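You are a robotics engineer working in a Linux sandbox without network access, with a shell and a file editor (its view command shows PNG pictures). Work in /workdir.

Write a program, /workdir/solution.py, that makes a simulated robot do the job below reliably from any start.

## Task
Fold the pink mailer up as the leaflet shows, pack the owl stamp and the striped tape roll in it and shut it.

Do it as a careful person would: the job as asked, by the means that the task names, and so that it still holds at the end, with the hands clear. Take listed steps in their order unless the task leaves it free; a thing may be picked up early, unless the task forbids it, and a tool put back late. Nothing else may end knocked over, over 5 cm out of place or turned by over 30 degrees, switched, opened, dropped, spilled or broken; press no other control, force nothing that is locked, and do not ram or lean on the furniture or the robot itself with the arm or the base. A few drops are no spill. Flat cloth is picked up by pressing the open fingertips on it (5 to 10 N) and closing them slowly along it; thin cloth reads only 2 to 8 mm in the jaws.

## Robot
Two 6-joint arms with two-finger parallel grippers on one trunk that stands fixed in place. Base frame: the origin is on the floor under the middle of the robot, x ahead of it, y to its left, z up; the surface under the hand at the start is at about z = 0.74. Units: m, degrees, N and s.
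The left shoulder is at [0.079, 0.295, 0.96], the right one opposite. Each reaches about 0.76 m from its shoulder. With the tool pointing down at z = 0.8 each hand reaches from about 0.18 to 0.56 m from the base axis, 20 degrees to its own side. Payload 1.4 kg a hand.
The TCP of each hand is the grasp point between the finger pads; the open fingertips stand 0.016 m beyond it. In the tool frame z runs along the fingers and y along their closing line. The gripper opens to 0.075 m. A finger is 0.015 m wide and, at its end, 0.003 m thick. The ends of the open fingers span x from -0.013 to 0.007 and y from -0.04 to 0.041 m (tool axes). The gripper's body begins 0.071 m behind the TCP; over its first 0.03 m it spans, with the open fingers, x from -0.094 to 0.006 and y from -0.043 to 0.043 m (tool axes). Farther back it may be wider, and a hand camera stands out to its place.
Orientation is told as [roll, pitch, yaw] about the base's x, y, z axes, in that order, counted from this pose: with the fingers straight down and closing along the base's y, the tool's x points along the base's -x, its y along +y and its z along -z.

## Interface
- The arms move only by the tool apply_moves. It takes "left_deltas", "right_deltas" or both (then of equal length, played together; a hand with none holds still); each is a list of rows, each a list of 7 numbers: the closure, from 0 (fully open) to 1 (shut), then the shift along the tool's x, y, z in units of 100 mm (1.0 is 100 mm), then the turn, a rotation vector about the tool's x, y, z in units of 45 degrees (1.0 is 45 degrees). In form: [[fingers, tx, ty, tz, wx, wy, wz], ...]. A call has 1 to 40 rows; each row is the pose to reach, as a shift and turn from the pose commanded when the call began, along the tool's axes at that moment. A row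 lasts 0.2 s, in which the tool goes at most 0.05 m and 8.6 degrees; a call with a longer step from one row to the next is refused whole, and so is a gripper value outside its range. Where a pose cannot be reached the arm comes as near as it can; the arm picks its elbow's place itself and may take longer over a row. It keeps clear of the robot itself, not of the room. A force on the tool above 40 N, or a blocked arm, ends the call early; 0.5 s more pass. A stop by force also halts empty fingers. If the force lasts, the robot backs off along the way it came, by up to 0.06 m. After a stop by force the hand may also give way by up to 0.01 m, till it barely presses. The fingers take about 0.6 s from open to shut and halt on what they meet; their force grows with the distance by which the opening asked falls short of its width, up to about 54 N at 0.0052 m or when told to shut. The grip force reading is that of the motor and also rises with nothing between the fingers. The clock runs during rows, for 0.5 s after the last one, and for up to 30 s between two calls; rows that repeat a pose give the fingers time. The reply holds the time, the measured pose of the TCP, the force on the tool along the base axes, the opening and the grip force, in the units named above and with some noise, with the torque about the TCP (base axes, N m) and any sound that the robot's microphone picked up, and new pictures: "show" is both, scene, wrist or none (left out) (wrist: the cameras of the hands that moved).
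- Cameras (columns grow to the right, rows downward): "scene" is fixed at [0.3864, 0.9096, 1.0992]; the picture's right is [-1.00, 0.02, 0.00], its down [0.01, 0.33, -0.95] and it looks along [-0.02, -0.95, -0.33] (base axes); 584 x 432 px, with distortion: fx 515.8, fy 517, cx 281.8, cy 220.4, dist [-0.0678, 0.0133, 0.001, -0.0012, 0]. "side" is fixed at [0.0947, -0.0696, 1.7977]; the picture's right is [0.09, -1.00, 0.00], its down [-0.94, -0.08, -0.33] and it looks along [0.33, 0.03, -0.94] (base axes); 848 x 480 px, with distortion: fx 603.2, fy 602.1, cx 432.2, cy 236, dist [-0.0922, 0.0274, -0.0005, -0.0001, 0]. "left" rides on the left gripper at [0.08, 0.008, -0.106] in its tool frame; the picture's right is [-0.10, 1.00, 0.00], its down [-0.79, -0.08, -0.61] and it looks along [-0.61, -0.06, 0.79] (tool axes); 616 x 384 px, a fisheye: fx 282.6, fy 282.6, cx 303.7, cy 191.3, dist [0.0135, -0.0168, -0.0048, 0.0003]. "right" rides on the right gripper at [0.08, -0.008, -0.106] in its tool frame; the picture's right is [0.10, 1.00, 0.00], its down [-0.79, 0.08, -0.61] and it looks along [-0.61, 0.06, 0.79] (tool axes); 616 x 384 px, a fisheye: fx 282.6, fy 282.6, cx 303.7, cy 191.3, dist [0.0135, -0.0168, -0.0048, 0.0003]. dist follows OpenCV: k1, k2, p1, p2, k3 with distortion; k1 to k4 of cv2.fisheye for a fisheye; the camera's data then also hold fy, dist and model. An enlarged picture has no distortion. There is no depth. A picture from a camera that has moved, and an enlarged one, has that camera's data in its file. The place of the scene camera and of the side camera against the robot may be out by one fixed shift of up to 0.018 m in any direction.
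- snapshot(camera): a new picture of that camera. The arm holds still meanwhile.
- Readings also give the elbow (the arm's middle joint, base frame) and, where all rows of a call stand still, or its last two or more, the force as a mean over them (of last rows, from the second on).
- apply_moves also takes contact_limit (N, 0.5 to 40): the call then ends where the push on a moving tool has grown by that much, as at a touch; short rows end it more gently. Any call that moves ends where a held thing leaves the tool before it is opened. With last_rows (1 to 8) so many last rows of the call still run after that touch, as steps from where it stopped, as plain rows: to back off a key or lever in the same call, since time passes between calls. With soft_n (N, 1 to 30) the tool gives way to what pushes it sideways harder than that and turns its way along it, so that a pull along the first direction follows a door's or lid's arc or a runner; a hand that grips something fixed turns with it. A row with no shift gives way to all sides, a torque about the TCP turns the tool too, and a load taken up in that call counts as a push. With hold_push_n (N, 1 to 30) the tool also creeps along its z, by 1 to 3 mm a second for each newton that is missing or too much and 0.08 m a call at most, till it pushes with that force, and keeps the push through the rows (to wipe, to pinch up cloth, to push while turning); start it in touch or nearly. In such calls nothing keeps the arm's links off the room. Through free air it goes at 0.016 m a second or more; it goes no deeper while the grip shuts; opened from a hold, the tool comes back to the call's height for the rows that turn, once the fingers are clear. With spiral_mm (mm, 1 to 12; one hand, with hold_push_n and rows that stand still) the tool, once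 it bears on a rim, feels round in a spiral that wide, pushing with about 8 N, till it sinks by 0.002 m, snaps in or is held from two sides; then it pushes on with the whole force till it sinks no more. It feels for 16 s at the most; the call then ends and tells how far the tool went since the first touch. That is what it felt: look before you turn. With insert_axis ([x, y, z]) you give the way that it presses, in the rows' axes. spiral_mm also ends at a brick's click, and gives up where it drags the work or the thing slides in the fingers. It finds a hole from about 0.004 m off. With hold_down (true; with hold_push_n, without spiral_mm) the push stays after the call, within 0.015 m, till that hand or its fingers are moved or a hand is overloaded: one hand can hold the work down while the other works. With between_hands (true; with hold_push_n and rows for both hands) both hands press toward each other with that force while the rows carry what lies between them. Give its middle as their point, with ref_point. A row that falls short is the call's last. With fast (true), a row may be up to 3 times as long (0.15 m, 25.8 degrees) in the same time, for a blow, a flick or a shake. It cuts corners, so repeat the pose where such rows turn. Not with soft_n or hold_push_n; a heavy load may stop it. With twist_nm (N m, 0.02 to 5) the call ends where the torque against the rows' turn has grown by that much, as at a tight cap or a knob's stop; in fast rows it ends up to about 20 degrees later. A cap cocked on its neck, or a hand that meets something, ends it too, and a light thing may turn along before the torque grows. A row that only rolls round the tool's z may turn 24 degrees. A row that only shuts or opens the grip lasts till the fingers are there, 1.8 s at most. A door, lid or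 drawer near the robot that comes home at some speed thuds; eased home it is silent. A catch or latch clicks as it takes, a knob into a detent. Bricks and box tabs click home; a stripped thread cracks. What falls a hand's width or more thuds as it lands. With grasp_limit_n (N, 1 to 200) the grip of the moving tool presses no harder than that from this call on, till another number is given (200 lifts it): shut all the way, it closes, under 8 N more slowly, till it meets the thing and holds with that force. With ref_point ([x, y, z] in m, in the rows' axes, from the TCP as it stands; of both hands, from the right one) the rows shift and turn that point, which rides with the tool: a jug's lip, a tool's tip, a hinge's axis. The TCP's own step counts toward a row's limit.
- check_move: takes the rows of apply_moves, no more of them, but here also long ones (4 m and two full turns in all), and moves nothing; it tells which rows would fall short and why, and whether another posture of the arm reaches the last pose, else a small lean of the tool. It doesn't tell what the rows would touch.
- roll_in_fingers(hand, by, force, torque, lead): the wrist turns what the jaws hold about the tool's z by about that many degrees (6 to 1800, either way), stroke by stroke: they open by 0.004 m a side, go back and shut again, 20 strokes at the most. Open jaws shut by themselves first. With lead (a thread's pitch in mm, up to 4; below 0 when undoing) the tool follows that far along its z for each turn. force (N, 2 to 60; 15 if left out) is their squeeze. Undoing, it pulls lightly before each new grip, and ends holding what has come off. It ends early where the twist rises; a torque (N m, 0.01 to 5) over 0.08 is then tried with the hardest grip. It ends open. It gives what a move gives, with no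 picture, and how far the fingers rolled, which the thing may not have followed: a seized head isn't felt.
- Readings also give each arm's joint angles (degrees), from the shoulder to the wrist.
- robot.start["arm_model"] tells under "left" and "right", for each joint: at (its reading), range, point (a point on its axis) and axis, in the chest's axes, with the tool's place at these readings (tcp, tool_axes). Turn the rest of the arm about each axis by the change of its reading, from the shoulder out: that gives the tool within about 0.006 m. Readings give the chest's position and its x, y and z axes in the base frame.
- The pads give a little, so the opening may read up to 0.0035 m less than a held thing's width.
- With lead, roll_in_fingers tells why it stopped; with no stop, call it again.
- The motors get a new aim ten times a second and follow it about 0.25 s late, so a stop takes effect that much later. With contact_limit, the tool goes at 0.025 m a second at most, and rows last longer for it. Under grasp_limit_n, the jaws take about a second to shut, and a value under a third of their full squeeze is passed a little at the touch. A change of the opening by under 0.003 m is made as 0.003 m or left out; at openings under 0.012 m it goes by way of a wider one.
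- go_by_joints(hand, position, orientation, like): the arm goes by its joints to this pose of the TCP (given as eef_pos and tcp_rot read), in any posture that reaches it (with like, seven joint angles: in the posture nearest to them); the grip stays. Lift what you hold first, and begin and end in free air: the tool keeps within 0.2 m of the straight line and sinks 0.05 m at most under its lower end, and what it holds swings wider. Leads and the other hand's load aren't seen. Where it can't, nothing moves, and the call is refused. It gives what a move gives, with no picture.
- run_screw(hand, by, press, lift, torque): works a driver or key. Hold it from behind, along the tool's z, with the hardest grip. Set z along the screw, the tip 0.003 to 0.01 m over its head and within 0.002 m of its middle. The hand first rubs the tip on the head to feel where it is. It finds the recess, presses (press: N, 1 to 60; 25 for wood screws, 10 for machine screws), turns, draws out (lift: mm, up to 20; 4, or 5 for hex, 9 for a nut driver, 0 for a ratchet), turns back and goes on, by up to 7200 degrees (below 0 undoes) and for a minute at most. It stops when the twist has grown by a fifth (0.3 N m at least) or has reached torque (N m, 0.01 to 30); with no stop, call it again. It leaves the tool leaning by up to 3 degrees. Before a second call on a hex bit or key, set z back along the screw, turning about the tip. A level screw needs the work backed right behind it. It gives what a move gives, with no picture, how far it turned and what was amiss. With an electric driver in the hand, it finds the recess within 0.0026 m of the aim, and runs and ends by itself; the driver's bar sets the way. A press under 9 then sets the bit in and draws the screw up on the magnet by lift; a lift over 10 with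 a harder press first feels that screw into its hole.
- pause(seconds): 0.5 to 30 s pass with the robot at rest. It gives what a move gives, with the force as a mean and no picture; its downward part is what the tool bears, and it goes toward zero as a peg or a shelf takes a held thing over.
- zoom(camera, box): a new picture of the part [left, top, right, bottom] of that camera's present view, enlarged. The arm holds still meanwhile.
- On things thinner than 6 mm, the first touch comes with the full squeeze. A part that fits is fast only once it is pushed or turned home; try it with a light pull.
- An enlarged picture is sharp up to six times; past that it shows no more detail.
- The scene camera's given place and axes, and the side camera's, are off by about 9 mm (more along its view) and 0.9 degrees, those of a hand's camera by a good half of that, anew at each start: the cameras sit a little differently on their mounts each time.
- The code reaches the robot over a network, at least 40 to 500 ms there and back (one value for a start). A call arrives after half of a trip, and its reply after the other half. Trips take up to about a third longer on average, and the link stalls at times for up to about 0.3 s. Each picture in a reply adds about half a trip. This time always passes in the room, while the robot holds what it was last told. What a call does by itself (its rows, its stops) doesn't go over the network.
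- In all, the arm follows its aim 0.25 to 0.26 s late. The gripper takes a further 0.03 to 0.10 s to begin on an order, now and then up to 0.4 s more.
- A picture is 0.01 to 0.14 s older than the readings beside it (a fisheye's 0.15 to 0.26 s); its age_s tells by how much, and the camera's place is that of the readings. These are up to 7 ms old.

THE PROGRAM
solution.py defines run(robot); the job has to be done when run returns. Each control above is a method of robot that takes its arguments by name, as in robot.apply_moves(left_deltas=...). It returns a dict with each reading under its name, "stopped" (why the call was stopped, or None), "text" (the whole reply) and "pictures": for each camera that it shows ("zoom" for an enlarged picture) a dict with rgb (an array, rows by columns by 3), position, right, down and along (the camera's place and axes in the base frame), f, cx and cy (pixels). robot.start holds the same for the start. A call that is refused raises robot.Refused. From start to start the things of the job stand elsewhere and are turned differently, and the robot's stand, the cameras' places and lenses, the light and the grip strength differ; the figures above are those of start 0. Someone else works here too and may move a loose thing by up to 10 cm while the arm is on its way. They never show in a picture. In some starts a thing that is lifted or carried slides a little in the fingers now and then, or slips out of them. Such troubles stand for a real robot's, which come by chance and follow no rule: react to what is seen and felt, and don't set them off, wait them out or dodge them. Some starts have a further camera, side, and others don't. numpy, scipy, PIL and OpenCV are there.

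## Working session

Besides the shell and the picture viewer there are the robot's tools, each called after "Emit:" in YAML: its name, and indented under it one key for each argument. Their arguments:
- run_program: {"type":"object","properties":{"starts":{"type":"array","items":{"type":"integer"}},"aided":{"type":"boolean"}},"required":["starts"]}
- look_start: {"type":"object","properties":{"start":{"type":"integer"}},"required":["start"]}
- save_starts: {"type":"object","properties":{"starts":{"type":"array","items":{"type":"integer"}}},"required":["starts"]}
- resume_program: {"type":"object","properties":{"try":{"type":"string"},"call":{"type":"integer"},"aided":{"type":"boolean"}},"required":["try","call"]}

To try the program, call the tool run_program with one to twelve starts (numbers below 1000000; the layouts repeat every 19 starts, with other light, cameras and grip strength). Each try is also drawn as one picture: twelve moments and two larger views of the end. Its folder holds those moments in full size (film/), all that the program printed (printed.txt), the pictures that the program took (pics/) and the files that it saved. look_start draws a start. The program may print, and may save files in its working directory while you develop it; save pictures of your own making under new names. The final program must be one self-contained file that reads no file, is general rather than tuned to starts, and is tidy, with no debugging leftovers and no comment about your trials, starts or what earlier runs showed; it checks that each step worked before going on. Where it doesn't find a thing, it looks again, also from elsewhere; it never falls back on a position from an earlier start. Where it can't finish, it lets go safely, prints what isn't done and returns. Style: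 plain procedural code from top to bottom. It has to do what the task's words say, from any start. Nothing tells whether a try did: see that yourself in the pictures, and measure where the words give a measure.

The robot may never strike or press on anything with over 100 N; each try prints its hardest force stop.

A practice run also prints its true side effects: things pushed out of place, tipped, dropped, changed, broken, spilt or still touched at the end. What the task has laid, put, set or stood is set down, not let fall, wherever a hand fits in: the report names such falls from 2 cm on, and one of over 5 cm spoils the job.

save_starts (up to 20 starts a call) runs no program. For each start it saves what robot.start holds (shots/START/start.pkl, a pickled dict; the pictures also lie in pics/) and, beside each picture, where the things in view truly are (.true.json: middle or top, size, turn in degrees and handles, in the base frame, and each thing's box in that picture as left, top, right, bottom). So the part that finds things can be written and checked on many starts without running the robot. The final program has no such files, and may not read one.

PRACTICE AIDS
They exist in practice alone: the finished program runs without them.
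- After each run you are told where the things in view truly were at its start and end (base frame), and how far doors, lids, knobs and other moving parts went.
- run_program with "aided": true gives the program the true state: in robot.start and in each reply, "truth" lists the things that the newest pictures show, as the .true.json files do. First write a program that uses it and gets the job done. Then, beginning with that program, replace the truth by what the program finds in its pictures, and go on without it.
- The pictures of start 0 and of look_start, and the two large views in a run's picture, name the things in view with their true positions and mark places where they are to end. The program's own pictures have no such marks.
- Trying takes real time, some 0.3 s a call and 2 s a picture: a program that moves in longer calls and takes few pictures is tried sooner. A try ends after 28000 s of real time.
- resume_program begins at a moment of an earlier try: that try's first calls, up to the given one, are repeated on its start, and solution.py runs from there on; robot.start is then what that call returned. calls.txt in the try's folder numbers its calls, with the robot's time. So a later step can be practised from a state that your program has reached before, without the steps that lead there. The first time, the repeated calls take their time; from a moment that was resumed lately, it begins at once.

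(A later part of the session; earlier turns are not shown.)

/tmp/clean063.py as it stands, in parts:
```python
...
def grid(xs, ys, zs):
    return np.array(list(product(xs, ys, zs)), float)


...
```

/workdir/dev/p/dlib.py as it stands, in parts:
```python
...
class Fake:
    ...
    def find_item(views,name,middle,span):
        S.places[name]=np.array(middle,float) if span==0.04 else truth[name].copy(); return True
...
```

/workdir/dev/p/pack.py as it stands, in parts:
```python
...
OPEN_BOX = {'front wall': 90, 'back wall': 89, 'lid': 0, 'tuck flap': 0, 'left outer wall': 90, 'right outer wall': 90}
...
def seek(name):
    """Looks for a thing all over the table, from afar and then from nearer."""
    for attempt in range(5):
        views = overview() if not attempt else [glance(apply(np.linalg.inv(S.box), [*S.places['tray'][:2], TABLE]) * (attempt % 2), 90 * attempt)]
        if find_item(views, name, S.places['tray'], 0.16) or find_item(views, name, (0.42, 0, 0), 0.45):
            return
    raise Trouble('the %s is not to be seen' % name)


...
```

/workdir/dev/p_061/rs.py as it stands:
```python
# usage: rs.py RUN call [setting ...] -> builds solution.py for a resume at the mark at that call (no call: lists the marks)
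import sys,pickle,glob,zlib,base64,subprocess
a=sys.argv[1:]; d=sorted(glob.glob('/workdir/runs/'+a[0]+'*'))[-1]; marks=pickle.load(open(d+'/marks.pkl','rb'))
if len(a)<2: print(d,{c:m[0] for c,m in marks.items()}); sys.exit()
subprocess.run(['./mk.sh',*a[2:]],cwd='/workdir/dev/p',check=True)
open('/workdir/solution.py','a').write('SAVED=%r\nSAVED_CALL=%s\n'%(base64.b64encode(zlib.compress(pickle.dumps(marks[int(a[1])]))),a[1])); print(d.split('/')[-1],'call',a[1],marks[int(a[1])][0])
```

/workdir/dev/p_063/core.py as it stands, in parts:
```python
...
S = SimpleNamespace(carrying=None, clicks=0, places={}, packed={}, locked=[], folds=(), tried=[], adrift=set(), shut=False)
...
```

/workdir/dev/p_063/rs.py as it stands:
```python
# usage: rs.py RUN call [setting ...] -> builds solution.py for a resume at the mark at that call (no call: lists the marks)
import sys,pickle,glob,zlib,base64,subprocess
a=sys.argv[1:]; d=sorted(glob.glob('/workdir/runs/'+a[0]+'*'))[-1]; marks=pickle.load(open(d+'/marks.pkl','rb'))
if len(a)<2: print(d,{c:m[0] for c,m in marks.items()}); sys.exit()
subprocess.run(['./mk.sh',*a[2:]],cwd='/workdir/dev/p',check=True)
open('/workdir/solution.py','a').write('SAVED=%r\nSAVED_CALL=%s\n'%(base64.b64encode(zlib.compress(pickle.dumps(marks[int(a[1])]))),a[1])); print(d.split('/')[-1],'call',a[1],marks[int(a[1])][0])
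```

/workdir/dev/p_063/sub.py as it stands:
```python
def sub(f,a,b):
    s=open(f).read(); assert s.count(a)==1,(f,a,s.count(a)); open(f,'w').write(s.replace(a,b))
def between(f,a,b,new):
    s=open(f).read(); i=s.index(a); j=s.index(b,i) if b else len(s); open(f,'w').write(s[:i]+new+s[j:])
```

Emit:
run_program:
  starts: [200,201,202,203,204,205,206,207]
  aided: true

```text
start 200: the program ran to its end; ended at 76 s after 57 calls; force stops 0; side effects: craft tape was dropped, not set down; striped tape roll was let fall 14 cm into its place; picture: runs/067_start200/film.png
truly, at the start (base frame, m): pink mailer middle [0.347, 0.149, 0.741], turned -29.0 degrees; owl stamp middle [0.498, -0.149, 0.753], turned 78.0 degrees; pink mailer inside top [0.348, 0.153, 0.743], turned -29.0 degrees; striped tape roll middle [0.419, -0.125, 0.753], turned -107.0 degrees; pink mailer right front ear middle [0.4, 0.025, 0.741], turned to -0.0 degrees (shut 90.0, open 0.0); order tray middle [0.46, -0.137, 0.744], turned 73.0 degrees; pink mailer front wall middle [0.306, 0.077, 0.741], turned to 0.0 degrees (shut 90.0, open 0.0); pink mailer left outer wall middle [0.242, 0.208, 0.741], turned to -0.0 degrees (shut 90.0, open 0.0); pink mailer left front ear middle [0.213, 0.131, 0.741], turned to -0.0 degrees (shut 90.0, open 0.0); pink mailer left wall top middle [0.212, 0.225, 0.741], turned to -0.0 degrees (shut 90.0, open 0.0); pink mailer left back ear middle [0.293, 0.273, 0.741], turned to 0.0 degrees (shut 90.0, open 0.0); pink mailer back wall middle [0.387, 0.222, 0.741], turned to -0.0 degrees (shut 90.0, open 0.0); pink mailer right outer wall middle [0.451, 0.09, 0.741], turned to -0.0 degrees (shut 90.0, open 0.0); pink mailer right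 wall top middle [0.481, 0.073, 0.741], turned to -0.0 degrees (shut 90.0, open 0.0); pink mailer left inner wall middle [0.182, 0.242, 0.741], turned to -0.0 degrees (shut 90.0, open 0.0); pink mailer right inner wall middle [0.511, 0.056, 0.741], turned to -0.0 degrees (shut 90.0, open 0.0)
truly, at the end (base frame, m): pink mailer middle [0.347, 0.149, 0.742], turned -29.0 degrees; owl stamp middle [0.501, -0.148, 0.753], turned 77.0 degrees; pink mailer inside top [0.348, 0.153, 0.743], turned -29.0 degrees; striped tape roll middle [0.401, -0.022, 0.751], turned -107.0 degrees; pink mailer left lid wing middle [0.34, 0.341, 0.741], turned to 0.0 degrees (shut 90.0, open 0.0); pink mailer left back ear middle [0.293, 0.273, 0.742], turned to 0.0 degrees (shut 90.0, open 0.0); pink mailer tuck flap middle [0.466, 0.36, 0.741], turned to 0.0 degrees (shut 90.0, open 0.0); pink mailer lid middle [0.427, 0.292, 0.741], turned to 0.0 degrees (shut 90.0, open 0.0); pink mailer back wall middle [0.387, 0.222, 0.742], turned to 0.0 degrees (shut 90.0, open 0.0); pink mailer left wall top middle [0.212, 0.225, 0.742], turned to -0.0 degrees (shut 90.0, open 0.0); pink mailer left inner wall middle [0.182, 0.242, 0.742], turned to -0.0 degrees (shut 90.0, open 0.0); pink mailer left outer wall middle [0.242, 0.208, 0.742], turned to -0.0 degrees (shut 90.0, open 0.0)
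truly, parts that move: pink mailer right front ear turns from 90 (shut) to 0 (open) degrees: -0 at the start, -0 to -0 on the way, -0 at the end; pink mailer front wall turns from 90 (shut) to 0 (open) degrees: 0 at the start, 0 to 0 on the way, -0 at the end; pink mailer left outer wall turns from 90 (shut) to 0 (open) degrees: -0 at the start, -0 to -0 on the way, -0 at the end; pink mailer left front ear turns from 90 (shut) to 0 (open) degrees: -0 at the start, -0 to -0 on the way, -0 at the end; pink mailer left wall top turns from 90 (shut) to 0 (open) degrees: -0 at the start, -0 to -0 on the way, -0 at the end; pink mailer left back ear turns from 90 (shut) to 0 (open) degrees: 0 at the start, 0 to 0 on the way, 0 at the end; pink mailer back wall turns from 90 (shut) to 0 (open) degrees: -0 at the start, -0 to -0 on the way, 0 at the end; pink mailer right outer wall turns from 90 (shut) to 0 (open) degrees: -0 at the start, -0 to -0 on the way, -0 at the end
owl g [-14 -12 9] 0 o41.8 z753 | owl up [-14 -10 9] 0 o41.8 z846 | owl far [-16 -9 10] 0 o41.8 z904 | owl back [-13 -11 9] 0 o41.8 z858 | tap g [-8 -13 8] 0 o47.3 z753 | tap up [-8 -13 8] 0 o47.3 z846 | tap LOST a pose is out of reach [-10 -12 10] 1 o47.3 z913 | Trying again to carry: a pose is out of reach
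END cpu10 ['carry'] troubles 1

start 201: the program ran to its end; ended at 99 s after 55 calls; force stops 0; side effects: none; picture: runs/067_start201/film.png
truly, at the start (base frame, m): pink mailer middle [0.326, 0.053, 0.741], turned -104.0 degrees; owl stamp middle [0.543, -0.182, 0.753], turned 129.0 degrees; pink mailer inside top [0.33, 0.052, 0.743], turned -104.0 degrees; striped tape roll middle [0.475, -0.227, 0.753], turned -56.0 degrees; pink mailer front wall middle [0.246, 0.073, 0.741], turned to 0.0 degrees (shut 90.0, open 0.0); pink mailer right front ear middle [0.22, -0.031, 0.741], turned to -0.0 degrees (shut 90.0, open 0.0); pink mailer left front ear middle [0.274, 0.177, 0.741], turned to -0.0 degrees (shut 90.0, open 0.0); pink mailer right outer wall middle [0.296, -0.064, 0.741], turned to -0.0 degrees (shut 90.0, open 0.0); pink mailer left outer wall middle [0.356, 0.169, 0.741], turned to -0.0 degrees (shut 90.0, open 0.0); pink mailer back wall middle [0.406, 0.032, 0.741], turned to -0.0 degrees (shut 90.0, open 0.0); pink mailer right wall top middle [0.287, -0.097, 0.741], turned to -0.0 degrees (shut 90.0, open 0.0); pink mailer left wall top middle [0.364, 0.203, 0.741], turned to -0.0 degrees (shut 90.0, open 0.0); pink mailer right back ear middle [0.378, -0.072, 0.741], turned to 0.0 degrees (shut 90.0, open 0.0); pink mailer left back ear middle [0.432, 0.136, 0.741], turned to 0.0 degrees (shut 90.0, open 0.0); pink mailer right inner wall middle [0.279, -0.13, 0.741], turned to -0.0 degrees (shut 90.0, open 0.0); pink mailer left inner wall middle [0.373, 0.235, 0.741], turned to -0.0 degrees (shut 90.0, open 0.0)
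truly, at the end (base frame, m): pink mailer middle [0.326, 0.053, 0.741], turned -104.0 degrees; owl stamp middle [0.543, -0.182, 0.753], turned 128.0 degrees; pink mailer inside top [0.33, 0.052, 0.743], turned -104.0 degrees; striped tape roll middle [0.476, -0.229, 0.753], turned -56.0 degrees; pink mailer left inner wall middle [0.373, 0.235, 0.741], turned to -0.0 degrees (shut 90.0, open 0.0)
truly, parts that move: pink mailer front wall turns from 90 (shut) to 0 (open) degrees: 0 at the start, 0 to 0 on the way, 0 at the end; pink mailer right front ear turns from 90 (shut) to 0 (open) degrees: -0 at the start, -0 to -0 on the way, -0 at the end; pink mailer left front ear turns from 90 (shut) to 0 (open) degrees: -0 at the start, -0 to -0 on the way, -0 at the end; pink mailer right outer wall turns from 90 (shut) to 0 (open) degrees: -0 at the start, -0 to -0 on the way, -0 at the end; pink mailer left outer wall turns from 90 (shut) to 0 (open) degrees: -0 at the start, -0 to -0 on the way, -0 at the end; pink mailer back wall turns from 90 (shut) to 0 (open) degrees: -0 at the start, -0 to -0 on the way, -0 at the end; pink mailer right wall top turns from 90 (shut) to 0 (open) degrees: -0 at the start, -0 to -0 on the way, -0 at the end; pink mailer left wall top turns from 90 (shut) to 0 (open) degrees: -0 at the start, -0 to -0 on the way, -0 at the end
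owl g [-8 -7 13] 0 o41.4 z753 | owl up [-9 -5 11] 0 o41.4 z851 | owl far [-5 -8 12] 1 o41.4 z933 | owl back [-8 -5 13] 1 o41.4 z846 | tap g [-6 -8 15] 0 o46.5 z753 | tap up [-6 -7 15] 1 o46.5 z847 | tap far [-3 -9 14] 0 o46.5 z931 | tap back [-6 -6 14] 1 o46.5 z847 | END cpu9 ['carry'] troubles 0

start 202: the program ran to its end; ended at 89 s after 59 calls; force stops 0; side effects: none; picture: runs/067_start202/film.png
truly, at the start (base frame, m): pink mailer middle [0.329, 0.221, 0.741], turned -109.0 degrees; owl stamp middle [0.546, -0.062, 0.753], turned 155.0 degrees; pink mailer inside top [0.333, 0.22, 0.743], turned -109.0 degrees; striped tape roll middle [0.505, -0.133, 0.753], turned -30.0 degrees; pink mailer back wall middle [0.408, 0.194, 0.741], turned to -0.0 degrees (shut 90.0, open 0.0); pink mailer right inner wall middle [0.267, 0.043, 0.741], turned to -0.0 degrees (shut 90.0, open 0.0); pink mailer left back ear middle [0.442, 0.296, 0.741], turned to 0.0 degrees (shut 90.0, open 0.0); pink mailer left outer wall middle [0.369, 0.335, 0.741], turned to -0.0 degrees (shut 90.0, open 0.0); pink mailer front wall middle [0.251, 0.249, 0.741], turned to 0.0 degrees (shut 90.0, open 0.0); pink mailer right back ear middle [0.37, 0.093, 0.741], turned to 0.0 degrees (shut 90.0, open 0.0); pink mailer right wall top middle [0.278, 0.075, 0.741], turned to -0.0 degrees (shut 90.0, open 0.0); pink mailer lid middle [0.484, 0.167, 0.741], turned to -0.0 degrees (shut 90.0, open 0.0); pink mailer right outer wall middle [0.289, 0.108, 0.741], turned to -0.0 degrees (shut 90.0, open 0.0); pink mailer left wall top middle [0.381, 0.367, 0.741], turned to -0.0 degrees (shut 90.0, open 0.0); pink mailer left front ear middle [0.288, 0.35, 0.741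], turned to -0.0 degrees (shut 90.0, open 0.0); pink mailer left lid wing middle [0.518, 0.261, 0.741], turned to 0.0 degrees (shut 90.0, open 0.0)
truly, at the end (base frame, m): pink mailer middle [0.329, 0.221, 0.741], turned -109.0 degrees; owl stamp middle [0.548, -0.065, 0.753], turned 154.0 degrees; pink mailer inside top [0.333, 0.22, 0.743], turned -109.0 degrees; striped tape roll middle [0.507, -0.135, 0.753], turned -30.0 degrees; pink mailer left front ear middle [0.288, 0.35, 0.741], turned to -0.0 degrees (shut 90.0, open 0.0); pink mailer left inner wall middle [0.392, 0.399, 0.741], turned to -0.0 degrees (shut 90.0, open 0.0); pink mailer left wall top middle [0.381, 0.367, 0.741], turned to -0.0 degrees (shut 90.0, open 0.0); pink mailer left outer wall middle [0.369, 0.335, 0.741], turned to -0.0 degrees (shut 90.0, open 0.0); pink mailer front wall middle [0.251, 0.249, 0.741], turned to 0.0 degrees (shut 90.0, open 0.0); pink mailer left back ear middle [0.442, 0.296, 0.741], turned to 0.0 degrees (shut 90.0, open 0.0)
truly, parts that move: pink mailer back wall turns from 90 (shut) to 0 (open) degrees: -0 at the start, -0 to -0 on the way, -0 at the end; pink mailer right inner wall turns from 90 (shut) to 0 (open) degrees: -0 at the start, -0 to -0 on the way, -0 at the end; pink mailer left back ear turns from 90 (shut) to 0 (open) degrees: 0 at the start, 0 to 0 on the way, 0 at the end; pink mailer left outer wall turns from 90 (shut) to 0 (open) degrees: -0 at the start, -0 to -0 on the way, -0 at the end; pink mailer front wall turns from 90 (shut) to 0 (open) degrees: 0 at the start, 0 to 0 on the way, 0 at the end; pink mailer right back ear turns from 90 (shut) to 0 (open) degrees: 0 at the start, 0 to 0 on the way, 0 at the end; pink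 mailer right wall top turns from 90 (shut) to 0 (open) degrees: -0 at the start, -0 to -0 on the way, -0 at the end; pink mailer lid turns from 90 (shut) to 0 (open) degrees: -0 at the start, -0 to -0 on the way, -0 at the end
owl g [-3 -17 10] 0 o41.6 z754 | owl up [-2 -15 11] 1 o41.6 z842 | owl far [9 -12 14] 2 o41.6 z916 | owl back [-24 -28 -3] 2 o41.6 z869 | tap g [1 -15 7] 0 o46.9 z754 | tap up [1 -13 8] 0 o46.9 z847 | tap far [-2 -17 6] 1 o46.9 z906 | tap back [2 -13 7] 0 o46.9 z858 | END cpu10 ['carry'] troubles 0

start 203: the program ran to its end; ended at 77 s after 55 calls; force stops 0; side effects: craft tape was dropped, not set down; striped tape roll was let fall 14 cm into its place; picture: runs/067_start203/film.png
truly, at the start (base frame, m): pink mailer middle [0.291, 0.224, 0.741], turned -147.0 degrees; owl stamp middle [0.365, -0.19, 0.753], turned -43.0 degrees; pink mailer inside top [0.293, 0.221, 0.743], turned -147.0 degrees; striped tape roll middle [0.426, -0.135, 0.753], turned 132.0 degrees; pink mailer back wall middle [0.337, 0.155, 0.741], turned to -0.0 degrees (shut 90.0, open 0.0); pink mailer right lid wing middle [0.297, 0.032, 0.741], turned to 0.0 degrees (shut 90.0, open 0.0); pink mailer left outer wall middle [0.391, 0.29, 0.741], turned to -0.0 degrees (shut 90.0, open 0.0); pink mailer left back ear middle [0.426, 0.215, 0.741], turned to 0.0 degrees (shut 90.0, open 0.0); pink mailer front wall middle [0.246, 0.294, 0.741], turned to 0.0 degrees (shut 90.0, open 0.0); pink mailer left wall top middle [0.421, 0.309, 0.741], turned to -0.0 degrees (shut 90.0, open 0.0); pink mailer left front ear middle [0.336, 0.352, 0.741], turned to -0.0 degrees (shut 90.0, open 0.0); pink mailer right back ear middle [0.246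, 0.097, 0.741], turned to 0.0 degrees (shut 90.0, open 0.0); pink mailer lid middle [0.381, 0.087, 0.741], turned to -0.0 degrees (shut 90.0, open 0.0); pink mailer right outer wall middle [0.191, 0.159, 0.741], turned to -0.0 degrees (shut 90.0, open 0.0); pink mailer left inner wall middle [0.449, 0.328, 0.741], turned to -0.0 degrees (shut 90.0, open 0.0); pink mailer left lid wing middle [0.465, 0.142, 0.741], turned to 0.0 degrees (shut 90.0, open 0.0)
truly, at the end (base frame, m): pink mailer middle [0.291, 0.224, 0.742], turned -147.0 degrees; owl stamp middle [0.367, -0.188, 0.753], turned -42.0 degrees; pink mailer inside top [0.293, 0.221, 0.743], turned -147.0 degrees; striped tape roll middle [0.414, -0.033, 0.751], turned 133.0 degrees; pink mailer left front ear middle [0.336, 0.352, 0.742], turned to -0.0 degrees (shut 90.0, open 0.0); pink mailer front wall middle [0.246, 0.294, 0.742], turned to 0.0 degrees (shut 90.0, open 0.0); pink mailer left outer wall middle [0.391, 0.29, 0.742], turned to -0.0 degrees (shut 90.0, open 0.0); pink mailer left wall top middle [0.421, 0.309, 0.742], turned to 0.0 degrees (shut 90.0, open 0.0); pink mailer left inner wall middle [0.449, 0.328, 0.742], turned to 0.0 degrees (shut 90.0, open 0.0)
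truly, parts that move: pink mailer back wall turns from 90 (shut) to 0 (open) degrees: -0 at the start, -0 to -0 on the way, 0 at the end; pink mailer right lid wing turns from 90 (shut) to 0 (open) degrees: 0 at the start, 0 to 0 on the way, 0 at the end; pink mailer left outer wall turns from 90 (shut) to 0 (open) degrees: -0 at the start, -0 to -0 on the way, -0 at the end; pink mailer left back ear turns from 90 (shut) to 0 (open) degrees: 0 at the start, 0 to 0 on the way, 0 at the end; pink mailer front wall turns from 90 (shut) to 0 (open) degrees: 0 at the start, 0 to 0 on the way, 0 at the end; pink mailer left wall top turns from 90 (shut) to 0 (open) degrees: -0 at the start, -0 to -0 on the way, 0 at the end; pink mailer left front ear turns from 90 (shut) to 0 (open) degrees: -0 at the start, -0 to -0 on the way, -0 at the end; pink mailer right back ear turns from 90 (shut) to 0 (open) degrees: 0 at the start, 0 to 0 on the way, 0 at the end
owl g [-2 -2 8] 0 o41.6 z754 | owl up [-3 -2 9] 0 o41.6 z849 | owl far [-4 -3 11] 1 o41.6 z933 | owl back [-3 -1 9] 1 o41.6 z853 | tap g [-6 -4 9] 0 o47.3 z753 | tap up [-6 -3 10] 1 o47.3 z848 | tap LOST a pose is out of reach [-7 -2 10] 1 o47.3 z919 | Trying again to carry: a pose is out of reach
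END cpu9 ['carry'] troubles 1

start 204: the program ran to its end; ended at 81 s after 61 calls; force stops 0; side effects: craft tape was dropped, not set down; striped tape roll was let fall 12 cm into its place; picture: runs/067_start204/film.png
truly, at the start (base frame, m): pink mailer middle [0.441, 0.222, 0.741], turned -114.0 degrees; owl stamp middle [0.562, -0.187, 0.753], turned 65.0 degrees; pink mailer inside top [0.445, 0.22, 0.743], turned -114.0 degrees; striped tape roll middle [0.491, -0.146, 0.753], turned -120.0 degrees; pink mailer left front ear middle [0.409, 0.353, 0.741], turned to -0.0 degrees (shut 90.0, open 0.0); pink mailer front wall middle [0.365, 0.255, 0.741], turned to 0.0 degrees (shut 90.0, open 0.0); pink mailer left wall top middle [0.503, 0.364, 0.741], turned to -0.0 degrees (shut 90.0, open 0.0); pink mailer left inner wall middle [0.517, 0.395, 0.741], turned to -0.0 degrees (shut 90.0, open 0.0); pink mailer left outer wall middle [0.489, 0.332, 0.741], turned to -0.0 degrees (shut 90.0, open 0.0); pink mailer right front ear middle [0.324, 0.156, 0.741], turned to -0.0 degrees (shut 90.0, open 0.0); order tray middle [0.528, -0.167, 0.744], turned 60.0 degrees; pink mailer left back ear middle [0.559, 0.288, 0.741], turned to 0.0 degrees (shut 90.0, open 0.0)
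truly, at the end (base frame, m): pink mailer middle [0.441, 0.222, 0.741], turned -114.0 degrees; owl stamp middle [0.563, -0.188, 0.753], turned 65.0 degrees; pink mailer inside top [0.445, 0.22, 0.743], turned -114.0 degrees; striped tape roll middle [0.474, -0.059, 0.754], turned -120.0 degrees; pink mailer left front ear middle [0.409, 0.353, 0.741], turned to -0.0 degrees (shut 90.0, open 0.0); pink mailer front wall middle [0.365, 0.255, 0.741], turned to 0.0 degrees (shut 90.0, open 0.0); pink mailer left outer wall middle [0.489, 0.332, 0.741], turned to -0.0 degrees (shut 90.0, open 0.0); pink mailer left wall top middle [0.503, 0.364, 0.741], turned to -0.0 degrees (shut 90.0, open 0.0)
truly, parts that move: pink mailer left front ear turns from 90 (shut) to 0 (open) degrees: -0 at the start, -0 to -0 on the way, -0 at the end; pink mailer front wall turns from 90 (shut) to 0 (open) degrees: 0 at the start, 0 to 0 on the way, 0 at the end; pink mailer left wall top turns from 90 (shut) to 0 (open) degrees: -0 at the start, -0 to -0 on the way, -0 at the end; pink mailer left inner wall turns from 90 (shut) to 0 (open) degrees: -0 at the start, -0 to -0 on the way, -0 at the end; pink mailer left outer wall turns from 90 (shut) to 0 (open) degrees: -0 at the start, -0 to -0 on the way, -0 at the end; pink mailer right front ear turns from 90 (shut) to 0 (open) degrees: -0 at the start, -0 to -0 on the way, -0 at the end; pink mailer left back ear turns from 90 (shut) to 0 (open) degrees: 0 at the start, 0 to 0 on the way, 0 at the end; pink mailer right lid wing turns from 90 (shut) to 0 (open) degrees: 0 at the start, 0 to 0 on the way, 0 at the end
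owl g [-11 -1 15] 0 o41.4 z753 | owl up [-8 -0 15] 1 o41.4 z845 | owl far [-7 -3 20] 1 o41.4 z912 | owl back [-7 -1 18] 1 o41.4 z849 | tap g [-13 -2 7] 0 o46.0 z753 | tap up [-12 -1 7] 0 o46.0 z850 | tap LOST a pose is out of reach [-11 -2 9] 2 o46.0 z891 | Trying again to carry: a pose is out of reach
END cpu10 ['carry'] troubles 1

start 205: the program ran to its end; ended at 92 s after 57 calls; force stops 0; side effects: none; picture: runs/067_start205/film.png
truly, at the start (base frame, m): pink mailer middle [0.494, 0.222, 0.741], turned -68.0 degrees; owl stamp middle [0.476, -0.126, 0.753], turned -59.0 degrees; pink mailer inside top [0.498, 0.223, 0.743], turned -68.0 degrees; striped tape roll middle [0.55, -0.089, 0.753], turned 116.0 degrees; pink mailer left inner wall middle [0.422, 0.396, 0.741], turned to -0.0 degrees (shut 90.0, open 0.0); order tray middle [0.512, -0.108, 0.744], turned -64.0 degrees; pink mailer right front ear middle [0.46, 0.091, 0.741], turned to -0.0 degrees (shut 90.0, open 0.0); pink mailer left wall top middle [0.435, 0.365, 0.741], turned to -0.0 degrees (shut 90.0, open 0.0); pink mailer left front ear middle [0.377, 0.29, 0.741], turned to -0.0 degrees (shut 90.0, open 0.0); pink mailer left outer wall middle [0.448, 0.333, 0.741], turned to -0.0 degrees (shut 90.0, open 0.0); pink mailer front wall middle [0.417, 0.19, 0.741], turned to 0.0 degrees (shut 90.0, open 0.0); pink mailer right inner wall middle [0.566, 0.047, 0.741], turned to -0.0 degrees (shut 90.0, open 0.0); pink mailer right wall top middle [0.553, 0.079, 0.741], turned to -0.0 degrees (shut 90.0, open 0.0); pink mailer right outer wall middle [0.54, 0.111, 0.741], turned to -0.0 degrees (shut 90.0, open 0.0); pink mailer left back ear middle [0.528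, 0.352, 0.741], turned to 0.0 degrees (shut 90.0, open 0.0)
truly, at the end (base frame, m): pink mailer middle [0.494, 0.222, 0.741], turned -68.0 degrees; owl stamp middle [0.475, -0.126, 0.753], turned -61.0 degrees; pink mailer inside top [0.498, 0.223, 0.743], turned -68.0 degrees; striped tape roll middle [0.549, -0.081, 0.753], turned 112.0 degrees; pink mailer left inner wall middle [0.422, 0.396, 0.741], turned to -0.0 degrees (shut 90.0, open 0.0); pink mailer left wall top middle [0.435, 0.365, 0.741], turned to -0.0 degrees (shut 90.0, open 0.0); pink mailer left front ear middle [0.377, 0.29, 0.741], turned to -0.0 degrees (shut 90.0, open 0.0); pink mailer left outer wall middle [0.448, 0.333, 0.741], turned to -0.0 degrees (shut 90.0, open 0.0)
truly, parts that move: pink mailer left inner wall turns from 90 (shut) to 0 (open) degrees: -0 at the start, -0 to -0 on the way, -0 at the end; pink mailer right front ear turns from 90 (shut) to 0 (open) degrees: -0 at the start, -0 to -0 on the way, -0 at the end; pink mailer left wall top turns from 90 (shut) to 0 (open) degrees: -0 at the start, -0 to -0 on the way, -0 at the end; pink mailer left front ear turns from 90 (shut) to 0 (open) degrees: -0 at the start, -0 to -0 on the way, -0 at the end; pink mailer left outer wall turns from 90 (shut) to 0 (open) degrees: -0 at the start, -0 to -0 on the way, -0 at the end; pink mailer front wall turns from 90 (shut) to 0 (open) degrees: 0 at the start, 0 to 0 on the way, 0 at the end; pink mailer right inner wall turns from 90 (shut) to 0 (open) degrees: -0 at the start, -0 to -0 on the way, -0 at the end; pink mailer right wall top turns from 90 (shut) to 0 (open) degrees: -0 at the start, -0 to -0 on the way, -0 at the end
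owl g [1 -6 12] 0 o41.4 z754 | owl up [2 -7 13] 0 o41.4 z850 | owl far [-10 -7 4] 3 o41.4 z901 | owl back [2 -6 13] 1 o41.4 z851 | tap g [7 -9 12] 2 o45.8 z754 | tap up [8 -8 13] 4 o45.8 z835 | tap far [12 -11 17] 6 o45.8 z901 | tap back [9 -7 13] 4 o45.8 z839 | END cpu10 ['carry'] troubles 0

start 206: the program ran to its end; ended at 85 s after 56 calls; force stops 0; side effects: owl stamp was dropped, not set down; owl stamp was let fall 13 cm into its place; picture: runs/067_start206/film.png
truly, at the start (base frame, m): pink mailer middle [0.31, 0.209, 0.741], turned -97.0 degrees; owl stamp middle [0.403, -0.103, 0.753], turned -65.0 degrees; pink mailer inside top [0.314, 0.209, 0.743], turned -97.0 degrees; striped tape roll middle [0.48, -0.075, 0.753], turned 110.0 degrees; pink mailer left back ear middle [0.404, 0.306, 0.741], turned to 0.0 degrees (shut 90.0, open 0.0); pink mailer left outer wall middle [0.325, 0.328, 0.741], turned to -0.0 degrees (shut 90.0, open 0.0); pink mailer left wall top middle [0.329, 0.363, 0.741], turned to -0.0 degrees (shut 90.0, open 0.0); pink mailer left inner wall middle [0.333, 0.397, 0.741], turned to -0.0 degrees (shut 90.0, open 0.0); pink mailer back wall middle [0.393, 0.199, 0.741], turned to -0.0 degrees (shut 90.0, open 0.0); pink mailer left front ear middle [0.242, 0.326, 0.741], turned to -0.0 degrees (shut 90.0, open 0.0); pink mailer left lid wing middle [0.486, 0.289, 0.741], turned to 0.0 degrees (shut 90.0, open 0.0); pink mailer lid middle [0.474, 0.19, 0.741], turned to -0.0 degrees (shut 90.0, open 0.0); pink mailer front wall middle [0.228, 0.219, 0.741], turned to 0.0 degrees (shut 90.0, open 0.0); pink mailer right back ear middle [0.379, 0.093, 0.741], turned to 0.0 degrees (shut 90.0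, open 0.0); pink mailer tuck flap middle [0.551, 0.18, 0.741], turned to -0.0 degrees (shut 90.0, open 0.0); pink mailer right outer wall middle [0.296, 0.09, 0.741], turned to -0.0 degrees (shut 90.0, open 0.0)
truly, at the end (base frame, m): pink mailer middle [0.31, 0.209, 0.741], turned -97.0 degrees; owl stamp middle [0.397, -0.014, 0.749], turned -62.0 degrees; pink mailer inside top [0.314, 0.209, 0.743], turned -97.0 degrees; striped tape roll middle [0.48, -0.075, 0.753], turned 112.0 degrees; pink mailer left inner wall middle [0.333, 0.397, 0.741], turned to -0.0 degrees (shut 90.0, open 0.0); pink mailer left wall top middle [0.329, 0.363, 0.741], turned to -0.0 degrees (shut 90.0, open 0.0); pink mailer left outer wall middle [0.325, 0.328, 0.741], turned to -0.0 degrees (shut 90.0, open 0.0); pink mailer left front ear middle [0.242, 0.326, 0.741], turned to -0.0 degrees (shut 90.0, open 0.0); pink mailer left back ear middle [0.404, 0.306, 0.741], turned to 0.0 degrees (shut 90.0, open 0.0); pink mailer front wall middle [0.228, 0.219, 0.741], turned to 0.0 degrees (shut 90.0, open 0.0)
truly, parts that move: pink mailer left back ear turns from 90 (shut) to 0 (open) degrees: 0 at the start, 0 to 0 on the way, 0 at the end; pink mailer left outer wall turns from 90 (shut) to 0 (open) degrees: -0 at the start, -0 to -0 on the way, -0 at the end; pink mailer left wall top turns from 90 (shut) to 0 (open) degrees: -0 at the start, -0 to -0 on the way, -0 at the end; pink mailer left inner wall turns from 90 (shut) to 0 (open) degrees: -0 at the start, -0 to -0 on the way, -0 at the end; pink mailer back wall turns from 90 (shut) to 0 (open) degrees: -0 at the start, -0 to -0 on the way, -0 at the end; pink mailer left front ear turns from 90 (shut) to 0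 (open) degrees: -0 at the start, -0 to -0 on the way, -0 at the end; pink mailer left lid wing turns from 90 (shut) to 0 (open) degrees: 0 at the start, 0 to 0 on the way, 0 at the end; pink mailer lid turns from 90 (shut) to 0 (open) degrees: -0 at the start, -0 to -0 on the way, -0 at the end
owl g [1 0 10] 0 o41.6 z753 | owl up [-0 2 11] 0 o41.6 z845 | owl LOST a pose is out of reach [-1 2 12] 1 o41.6 z903 | Trying again to carry: a pose is out of reach
tap g [9 -2 11] 0 o46.0 z753 | tap up [8 -2 12] 1 o46.0 z840 | tap far [4 -2 13] 0 o46.0 z913 | tap back [8 -2 12] 1 o46.0 z845 | END cpu9 ['carry'] troubles 1

start 207: the program ran to its end; ended at 76 s after 54 calls; force stops 0; side effects: craft tape was dropped, not set down; striped tape roll was let fall 13 cm into its place; picture: runs/067_start207/film.png
truly, at the start (base frame, m): pink mailer middle [0.25, 0.225, 0.741], turned -73.0 degrees; owl stamp middle [0.287, -0.067, 0.753], turned -93.0 degrees; pink mailer inside top [0.253, 0.226, 0.743], turned -73.0 degrees; striped tape roll middle [0.368, -0.078, 0.753], turned 82.0 degrees; pink mailer back wall middle [0.329, 0.25, 0.741], turned to -0.0 degrees (shut 90.0, open 0.0); pink mailer left back ear middle [0.295, 0.352, 0.741], turned to 0.0 degrees (shut 90.0, open 0.0); pink mailer left outer wall middle [0.214, 0.339, 0.741], turned to -0.0 degrees (shut 90.0, open 0.0); pink mailer left wall top middle [0.203, 0.373, 0.741], turned to -0.0 degrees (shut 90.0, open 0.0); pink mailer lid middle [0.407, 0.274, 0.741], turned to -0.0 degrees (shut 90.0, open 0.0); pink mailer left lid wing middle [0.376, 0.369, 0.741], turned to 0.0 degrees (shut 90.0, open 0.0); pink mailer front wall middle [0.171, 0.2, 0.741], turned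 to 0.0 degrees (shut 90.0, open 0.0); pink mailer left front ear middle [0.14, 0.303, 0.741], turned to -0.0 degrees (shut 90.0, open 0.0); pink mailer right back ear middle [0.36, 0.147, 0.741], turned to 0.0 degrees (shut 90.0, open 0.0); pink mailer left inner wall middle [0.193, 0.405, 0.741], turned to -0.0 degrees (shut 90.0, open 0.0); pink mailer right outer wall middle [0.285, 0.11, 0.741], turned to -0.0 degrees (shut 90.0, open 0.0); pink mailer right lid wing middle [0.436, 0.179, 0.741], turned to 0.0 degrees (shut 90.0, open 0.0)
truly, at the end (base frame, m): pink mailer middle [0.25, 0.225, 0.741], turned -73.0 degrees; owl stamp middle [0.285, -0.07, 0.753], turned -91.0 degrees; pink mailer inside top [0.253, 0.226, 0.743], turned -73.0 degrees; striped tape roll middle [0.372, 0.006, 0.749], turned 83.0 degrees; pink mailer left back ear middle [0.295, 0.352, 0.741], turned to 0.0 degrees (shut 90.0, open 0.0); pink mailer left lid wing middle [0.376, 0.369, 0.741], turned to 0.0 degrees (shut 90.0, open 0.0); pink mailer left wall top middle [0.203, 0.373, 0.741], turned to -0.0 degrees (shut 90.0, open 0.0); pink mailer left inner wall middle [0.193, 0.405, 0.741], turned to -0.0 degrees (shut 90.0, open 0.0); pink mailer left outer wall middle [0.214, 0.339, 0.741], turned to -0.0 degrees (shut 90.0, open 0.0); pink mailer back wall middle [0.329, 0.25, 0.741], turned to -0.0 degrees (shut 90.0, open 0.0); pink mailer lid middle [0.407, 0.274, 0.741], turned to -0.0 degrees (shut 90.0, open 0.0)
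truly, parts that move: pink mailer back wall turns from 90 (shut) to 0 (open) degrees: -0 at the start, -0 to -0 on the way, -0 at the end; pink mailer left back ear turns from 90 (shut) to 0 (open) degrees: 0 at the start, 0 to 0 on the way, 0 at the end; pink mailer left outer wall turns from 90 (shut) to 0 (open) degrees: -0 at the start, -0 to -0 on the way, -0 at the end; pink mailer left wall top turns from 90 (shut) to 0 (open) degrees: -0 at the start, -0 to -0 on the way, -0 at the end; pink mailer lid turns from 90 (shut) to 0 (open) degrees: -0 at the start, -0 to -0 on the way, -0 at the end; pink mailer left lid wing turns from 90 (shut) to 0 (open) degrees: 0 at the start, 0 to 0 on the way, 0 at the end; pink mailer front wall turns from 90 (shut) to 0 (open) degrees: 0 at the start, 0 to 0 on the way, 0 at the end; pink mailer left front ear turns from 90 (shut) to 0 (open) degrees: -0 at the start, -0 to -0 on the way, -0 at the end
owl g [2 4 12] 1 o41.5 z754 | owl up [1 1 13] 1 o41.5 z842 | owl far [4 -0 10] 1 o41.5 z934 | owl back [2 3 13] 1 o41.5 z852 | tap g [10 -4 14] 0 o47.0 z753 | tap up [8 -2 15] 1 o47.0 z843 | tap LOST a pose is out of reach [7 -1 17] 0 o47.0 z899 | Trying again to carry: a pose is out of reach
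END cpu10 ['carry'] troubles 1
```

```bash
cd /workdir/dev/p; export OMP_NUM_THREADS=1 OPENBLAS_NUM_THREADS=1
PYTHONPATH=. python3 - <<'EOF'
from sub import *
sub('pack.py',"""        if find_item(views, name, S.places['tray'], 0.16) or find_item(views, name, (0.42, 0, 0), 0.45):
""","""        if any(find_item(views, name, middle, 0.16) for middle in (S.places['tray'], *grid((0.3, 0.55), (0, 0.28, -0.28), [0]))):
""")
EOF
python3 rs.py 061_start94 558 "STOP='shut the lid'" "DROPS=[1.0,None,0.55]" TROUBLES=5
```

```text
061_start94 call 558 lock the sides
```

Emit:
resume_program:
  try: "061_start94"
  call: 558
  aided: true

```text
start 94: the program ran to its end; ended at 1557 s after 215 calls; force stops 0; side effects: craft tape was dropped, not set down; owl stamp was dropped, not set down; owl stamp was let fall 7 cm into its place; striped tape roll was let fall 30 cm into its place; picture: runs/068_start94/film.png
truly, at the start (base frame, m): pink mailer middle [0.471, 0.235, 0.741], turned -57.0 degrees; owl stamp middle [0.473, -0.136, 0.753], turned -156.0 degrees; pink mailer inside top [0.475, 0.238, 0.743], turned -57.0 degrees; striped tape roll middle [0.5, -0.213, 0.753], turned 19.0 degrees; order tray middle [0.486, -0.174, 0.744], turned -161.0 degrees; pink mailer left inner wall middle [0.368, 0.393, 0.741], turned to -0.0 degrees (shut 90.0, open 0.0); pink mailer left wall top middle [0.386, 0.365, 0.741], turned to -0.0 degrees (shut 90.0, open 0.0); pink mailer right front ear middle [0.462, 0.101, 0.741], turned to -0.0 degrees (shut 90.0, open 0.0); pink mailer left outer wall middle [0.405, 0.336, 0.741], turned to -0.0 degrees (shut 90.0, open 0.0); pink mailer left front ear middle [0.344, 0.28, 0.741], turned to -0.0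 degrees (shut 90.0, open 0.0); pink mailer left back ear middle [0.48, 0.37, 0.741], turned to 0.0 degrees (shut 90.0, open 0.0); pink mailer front wall middle [0.402, 0.19, 0.741], turned to 0.0 degrees (shut 90.0, open 0.0); pink mailer right inner wall middle [0.575, 0.078, 0.741], turned to -0.0 degrees (shut 90.0, open 0.0); pink mailer right wall top middle [0.556, 0.106, 0.741], turned to -0.0 degrees (shut 90.0, open 0.0); pink mailer right outer wall middle [0.537, 0.135, 0.741], turned to -0.0 degrees (shut 90.0, open 0.0); pink mailer left lid wing middle [0.554, 0.409, 0.741], turned to 0.0 degrees (shut 90.0, open 0.0)
truly, at the end (base frame, m): pink mailer middle [0.418, 0.05, 0.741], turned -133.0 degrees; owl stamp middle [0.404, 0.029, 0.752], turned -43.0 degrees; pink mailer inside top [0.421, 0.047, 0.743], turned -133.0 degrees; striped tape roll middle [0.746, 0.037, 0.764], turned -6.0 degrees; pink mailer left wall top middle [0.477, 0.112, 0.805], turned to 89.9 degrees (shut 90.0, open 0.0); pink mailer left lid wing middle [0.525, 0.087, 0.854], turned to 0.6 degrees (shut 90.0, open 0.0); pink mailer left inner wall middle [0.474, 0.109, 0.774], turned to 89.5 degrees (shut 90.0, open 0.0); pink mailer left outer wall middle [0.479, 0.115, 0.773], turned to 89.6 degrees (shut 90.0, open 0.0); pink mailer front wall middle [0.381, 0.085, 0.773], turned to 90.7 degrees (shut 90.0, open 0.0); pink mailer lid middle [0.456, 0.014, 0.854], turned to -0.1 degrees (shut 90.0, open 0.0); pink mailer tuck flap middle [0.457, 0.014, 0.932], turned to -0.0 degrees (shut 90.0, open 0.0); pink mailer back wall middle [0.456, 0.015, 0.773], turned to 89.6 degrees (shut 90.0, open 0.0); pink mailer right wall top middle [0.36, -0.012, 0.805], turned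 to 89.8 degrees (shut 90.0, open 0.0); pink mailer right front ear middle [0.339, 0.008, 0.771], turned to 89.5 degrees (shut 90.0, open 0.0); pink mailer right inner wall middle [0.362, -0.009, 0.774], turned to 89.5 degrees (shut 90.0, open 0.0); pink mailer right outer wall middle [0.358, -0.014, 0.773], turned to 89.6 degrees (shut 90.0, open 0.0)
truly, parts that move: pink mailer left inner wall turns from 90 (shut) to 0 (open) degrees: -0 at the start, -0 to 89.5 on the way, 89.5 at the end; pink mailer left wall top turns from 90 (shut) to 0 (open) degrees: -0 at the start, -0 to 90.2 on the way, 89.9 at the end; pink mailer right front ear turns from 90 (shut) to 0 (open) degrees: -0 at the start, -0 to 89.5 on the way, 89.5 at the end; pink mailer left outer wall turns from 90 (shut) to 0 (open) degrees: -0 at the start, -0 to 89.6 on the way, 89.6 at the end; pink mailer left front ear turns from 90 (shut) to 0 (open) degrees: -0 at the start, -0 to 89.5 on the way, 89.5 at the end; pink mailer left back ear turns from 90 (shut) to 0 (open) degrees: 0 at the start, 0 to 89.4 on the way, 89.4 at the end; pink mailer front wall turns from 90 (shut) to 0 (open) degrees: 0 at the start, 0 to 90.8 on the way, 90.7 at the end; pink mailer right inner wall turns from 90 (shut) to 0 (open) degrees: -0 at the start, -0 to 89.5 on the way, 89.5 at the end
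Trying again to pack the stamp and the tape: injected drop
Trying again to pack the stamp and the tape: injected drop
Trying again to pack the stamp and the tape: the tape roll is not to be seen
Trying again to pack the stamp and the tape: the tape roll is not to be seen
Trying again to pack the stamp and the tape: the tape roll is not to be seen
Trying again to pack the stamp and the tape: the tape roll is not to be seen
END cpu71 ['pack the stamp and the'] troubles 6
```

```bash
cd /workdir; cp dev/solution_063.py solution.py; sed -n '/gripped/,/MARK shut/p' runs/068_start94/log.txt | grep -v " t \[\| see " | cut -c1-170 | head -70
```

```text
604 gripped t1180 r[123.1 227.7 15.9] F[0.2 0 -0] o41.6 g16 box 413,122,-138,0
  go right room 22/22 cost 2 [51 63 57 45 92 9] put_ways owl stamp 0.028 1 -15
606 dropping t1194 r[30.3 -2.1 100.2] F[-0.7 0.1 -0.6] o41.6 g17 box 413,122,-138,0
   at [0.38 0.103 0.849]
Trying again to pack the stamp and the tape: injected drop
607 TROUBLE t1200 box 414,121,-137,0 l=-1.5
   item owl  s[554 -184 184]0.17 l[493 -212 186]0.31 r[493 -211 160]0.28 T[398 105 752] -48 0
   item owl  s[431 96 -135]0.28 l[392 110 -46]0.65 r[279 -130 0]0.49 T[398 105 752] -48 0
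   tray [482 -169 20] [0.25 0.38 0.99] None
   item owl  s[553 -186 184]0.17 l[493 -210 -163]0.36 r[493 -211 156]0.29 T[398 105 752] -48 0
   item tape s[328 -68 167]0.00 l[495 -202 -131]0.26 r[495 -209 127]0.87 T[500 -213 753] 19 0
   places leaf[799 225 -11] tray[482 -169 20] tape[495 -209 127] owl [392 110 -46] edge 0.299
  go right room 25/10 cost 7 [52 51 85 14 94 7] pick_ways owl stamp 180 -30 0
   item owl  r[386 107 -49]0.75 T[398 105 752] -48 0
   item owl  r[386 107 -49]0.00 T[398 105 752] -48 0
   item owl  r[258 252 -177]0.35 T[398 105 752] -48 0
  go right room 30/10 cost 10 [52 50 87 14 96 10] pick_ways owl stamp 180 -30 0
   item owl  r[385 109 -49]0.75 T[398 105 752] -48 0
   item owl  r[385 109 -49]0.00 T[398 105 752] -48 0
   item owl  r[257 250 -176]0.36 T[398 105 752] -48 0
  go right room 32/10 cost 12 [53 50 86 14 96 10] pick_ways owl stamp 180 -30 0.005
   item owl  r[385 108 -50]0.75 T[398 105 752] -48 0
   item owl  r[384 114 42]0.10 T[398 105 752] -48 0
   item owl  r[321 171 -12]0.30 T[398 105 752] -48 0
  go right room 32/10 cost 12 [53 50 86 14 96 11] pick_ways owl stamp 180 -30 0.005
   item owl  r[385 108 -49]0.74 T[398 105 752] -48 0
643 down t1261 r[28.2 -3.4 19.8] F[-0.7 -0.3 -1.8] o49.8 g0 box 414,121,-137,0
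644 gripped t1264 r[29.2 -3.6 17.9] F[-0.2 -0.1 -1] o41.6 g17 box 414,122,-138,0
  go right room 24/10 cost 3 [52 50 87 14 95 8] put_ways owl stamp 0.028 1 -30
652 above t1274 r[27.3 0.4 100] F[-0.1 -0.1 -0.4] o41.6 g16 box 414,121,-138,0
655 set t1280 r[31.2 0.6 16.9] F[-2.3 -0.5 -6.4] o41.6 g16 box 414,122,-138,0
656 opened t1282 r[33.3 1 11.7] F[-1.5 -0.3 -4.7] o46.4 g0 box 414,122,-137,0
   item owl  l[395 97 -47]0.79 T[403 91 752] -42 0
663 == MARK pack the stamp and the tape cpu37 t1302 box 417,113,-132,0 fw=89.9 bw=89.4 l=-1.2 lfe=89.4 lbe=89.4 low=89.6 lwt=90 liw=89.3 rfe=89.4 rbe=89.4 row=89.6 rwt=89
   item tape s[328 -68 167]0.00 l[491 -185 -157]0.13 r[501 -213 -7]0.88 T[500 -213 753] 19 0
   tray [488 -169 18] [0.37 0.33 0.97] None
   item tape s[334 -68 165]0.00 l[651 -34 -37]0.12 r[502 -213 134]0.87 T[500 -213 753] 19 0
   places leaf[799 225 -11] tray[488 -169 18] tape[502 -213 134] edge 0.299
  move [0.407 0.121 -133.706] -> [0.41 0.054 -132.713] room 16 cost 4/3 n153 from 11 cost 8
  go left room 64/64 cost 0 [16 34 103 45 91 62] carry_ways front wall -0.02 -1 0
679 carried t1327 l[26.2 -5.1 42.3] F[0.5 0.3 -2.2] o2.5 g54 box 418,50,-133,0 fw=90.8
  go right room 27/16 cost 2 [10 50 83 43 76 -73] pick_ways tape roll 40 -15 0
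   item tape r[497 -204 199]1.00 T[500 -213 753] 19 0
   item tape r[499 -205 142]1.00 T[500 -213 753] 19 0
691 down t1347 r[133 237.5 14.2] F[-0.1 -0 -1.3] o68.0 g0 box 418,50,-133,0
692 gripped t1350 r[133.2 236.6 14.4] F[-0.3 0.1 -1.5] o47.3 g16 box 418,50,-133,0
  go right room 16/16 cost 4 [45 65 53 47 90 -2] put_ways tape roll -0.028 1 -15
694 dropping t1358 r[-110.7 52.7 332.5] F[1.2 -0.1 0.9] o47.3 g16 box 418,50,-133,0
   at [0.521 0.094 1.077]
   MSG 695 ['heard: thud']
Trying again to pack the stamp and the tape: injected drop
695 TROUBLE t1364 box 418,50,-133,0 l=-0.1 llw=0.6
   item tape s[334 -68 165]0.00 l[655 -18 149]0.12 r[334 -68 165]0.00 T[746 37 764] -6 90
   item tape s[146 101 147]0.00 l[197 143 13]0.25 r[208 -167 -79]0.19 T[746 37 764] -6 90
   item tape s[146 381 147]0.00 l[197 143 -77]0.25 r[249 328 -132]0.16 T[746 37 764] -6 90
   item tape s[146 -179 147]0.00 l[215 -393 79]0.19 r[225 -331 29]0.22 T[746 37 764] -6 90
   item tape s[706 28 -36]0.24 l[673 71 34]0.19 r[734 78 -50]0.21 T[746 37 764] -6 90
   item tape s[396 381 147]0.00 l[402 393 42]0.13 r[396 381 147]0.00 T[746 37 764] -6 90
   item tape s[396 -179 147]0.00 l[694 -95 127]0.13 r[412 -419 -39]0.13 T[746 37 764] -6 90
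   item tape r[502 -52 98]0.20 T[746 37 764] -6 90
   item tape r[305 -66 81]0.23 T[746 37 764] -6 90
   item tape r[287 164 -24]0.17 T[746 37 764] -6 90
   item tape r[302 -366 -101]0.21 T[746 37 764] -6 90
   item tape r[570 12 42]0.24 T[746 37 764] -6 90
   item tape r[576 111 189]0.19 T[746 37 764] -6 90
   item tape r[659 -188 -181]0.14 T[746 37 764] -6 90
   item tape l[326 -98 186]0.24 T[746 37 764] -6 90
   item tape l[170 131 -86]0.34 T[746 37 764] -6 90
   item tape l[170 131 64]0.34 T[746 37 764] -6 90
   item tape l[190 -211 124]0.24 T[746 37 764] -6 90
```

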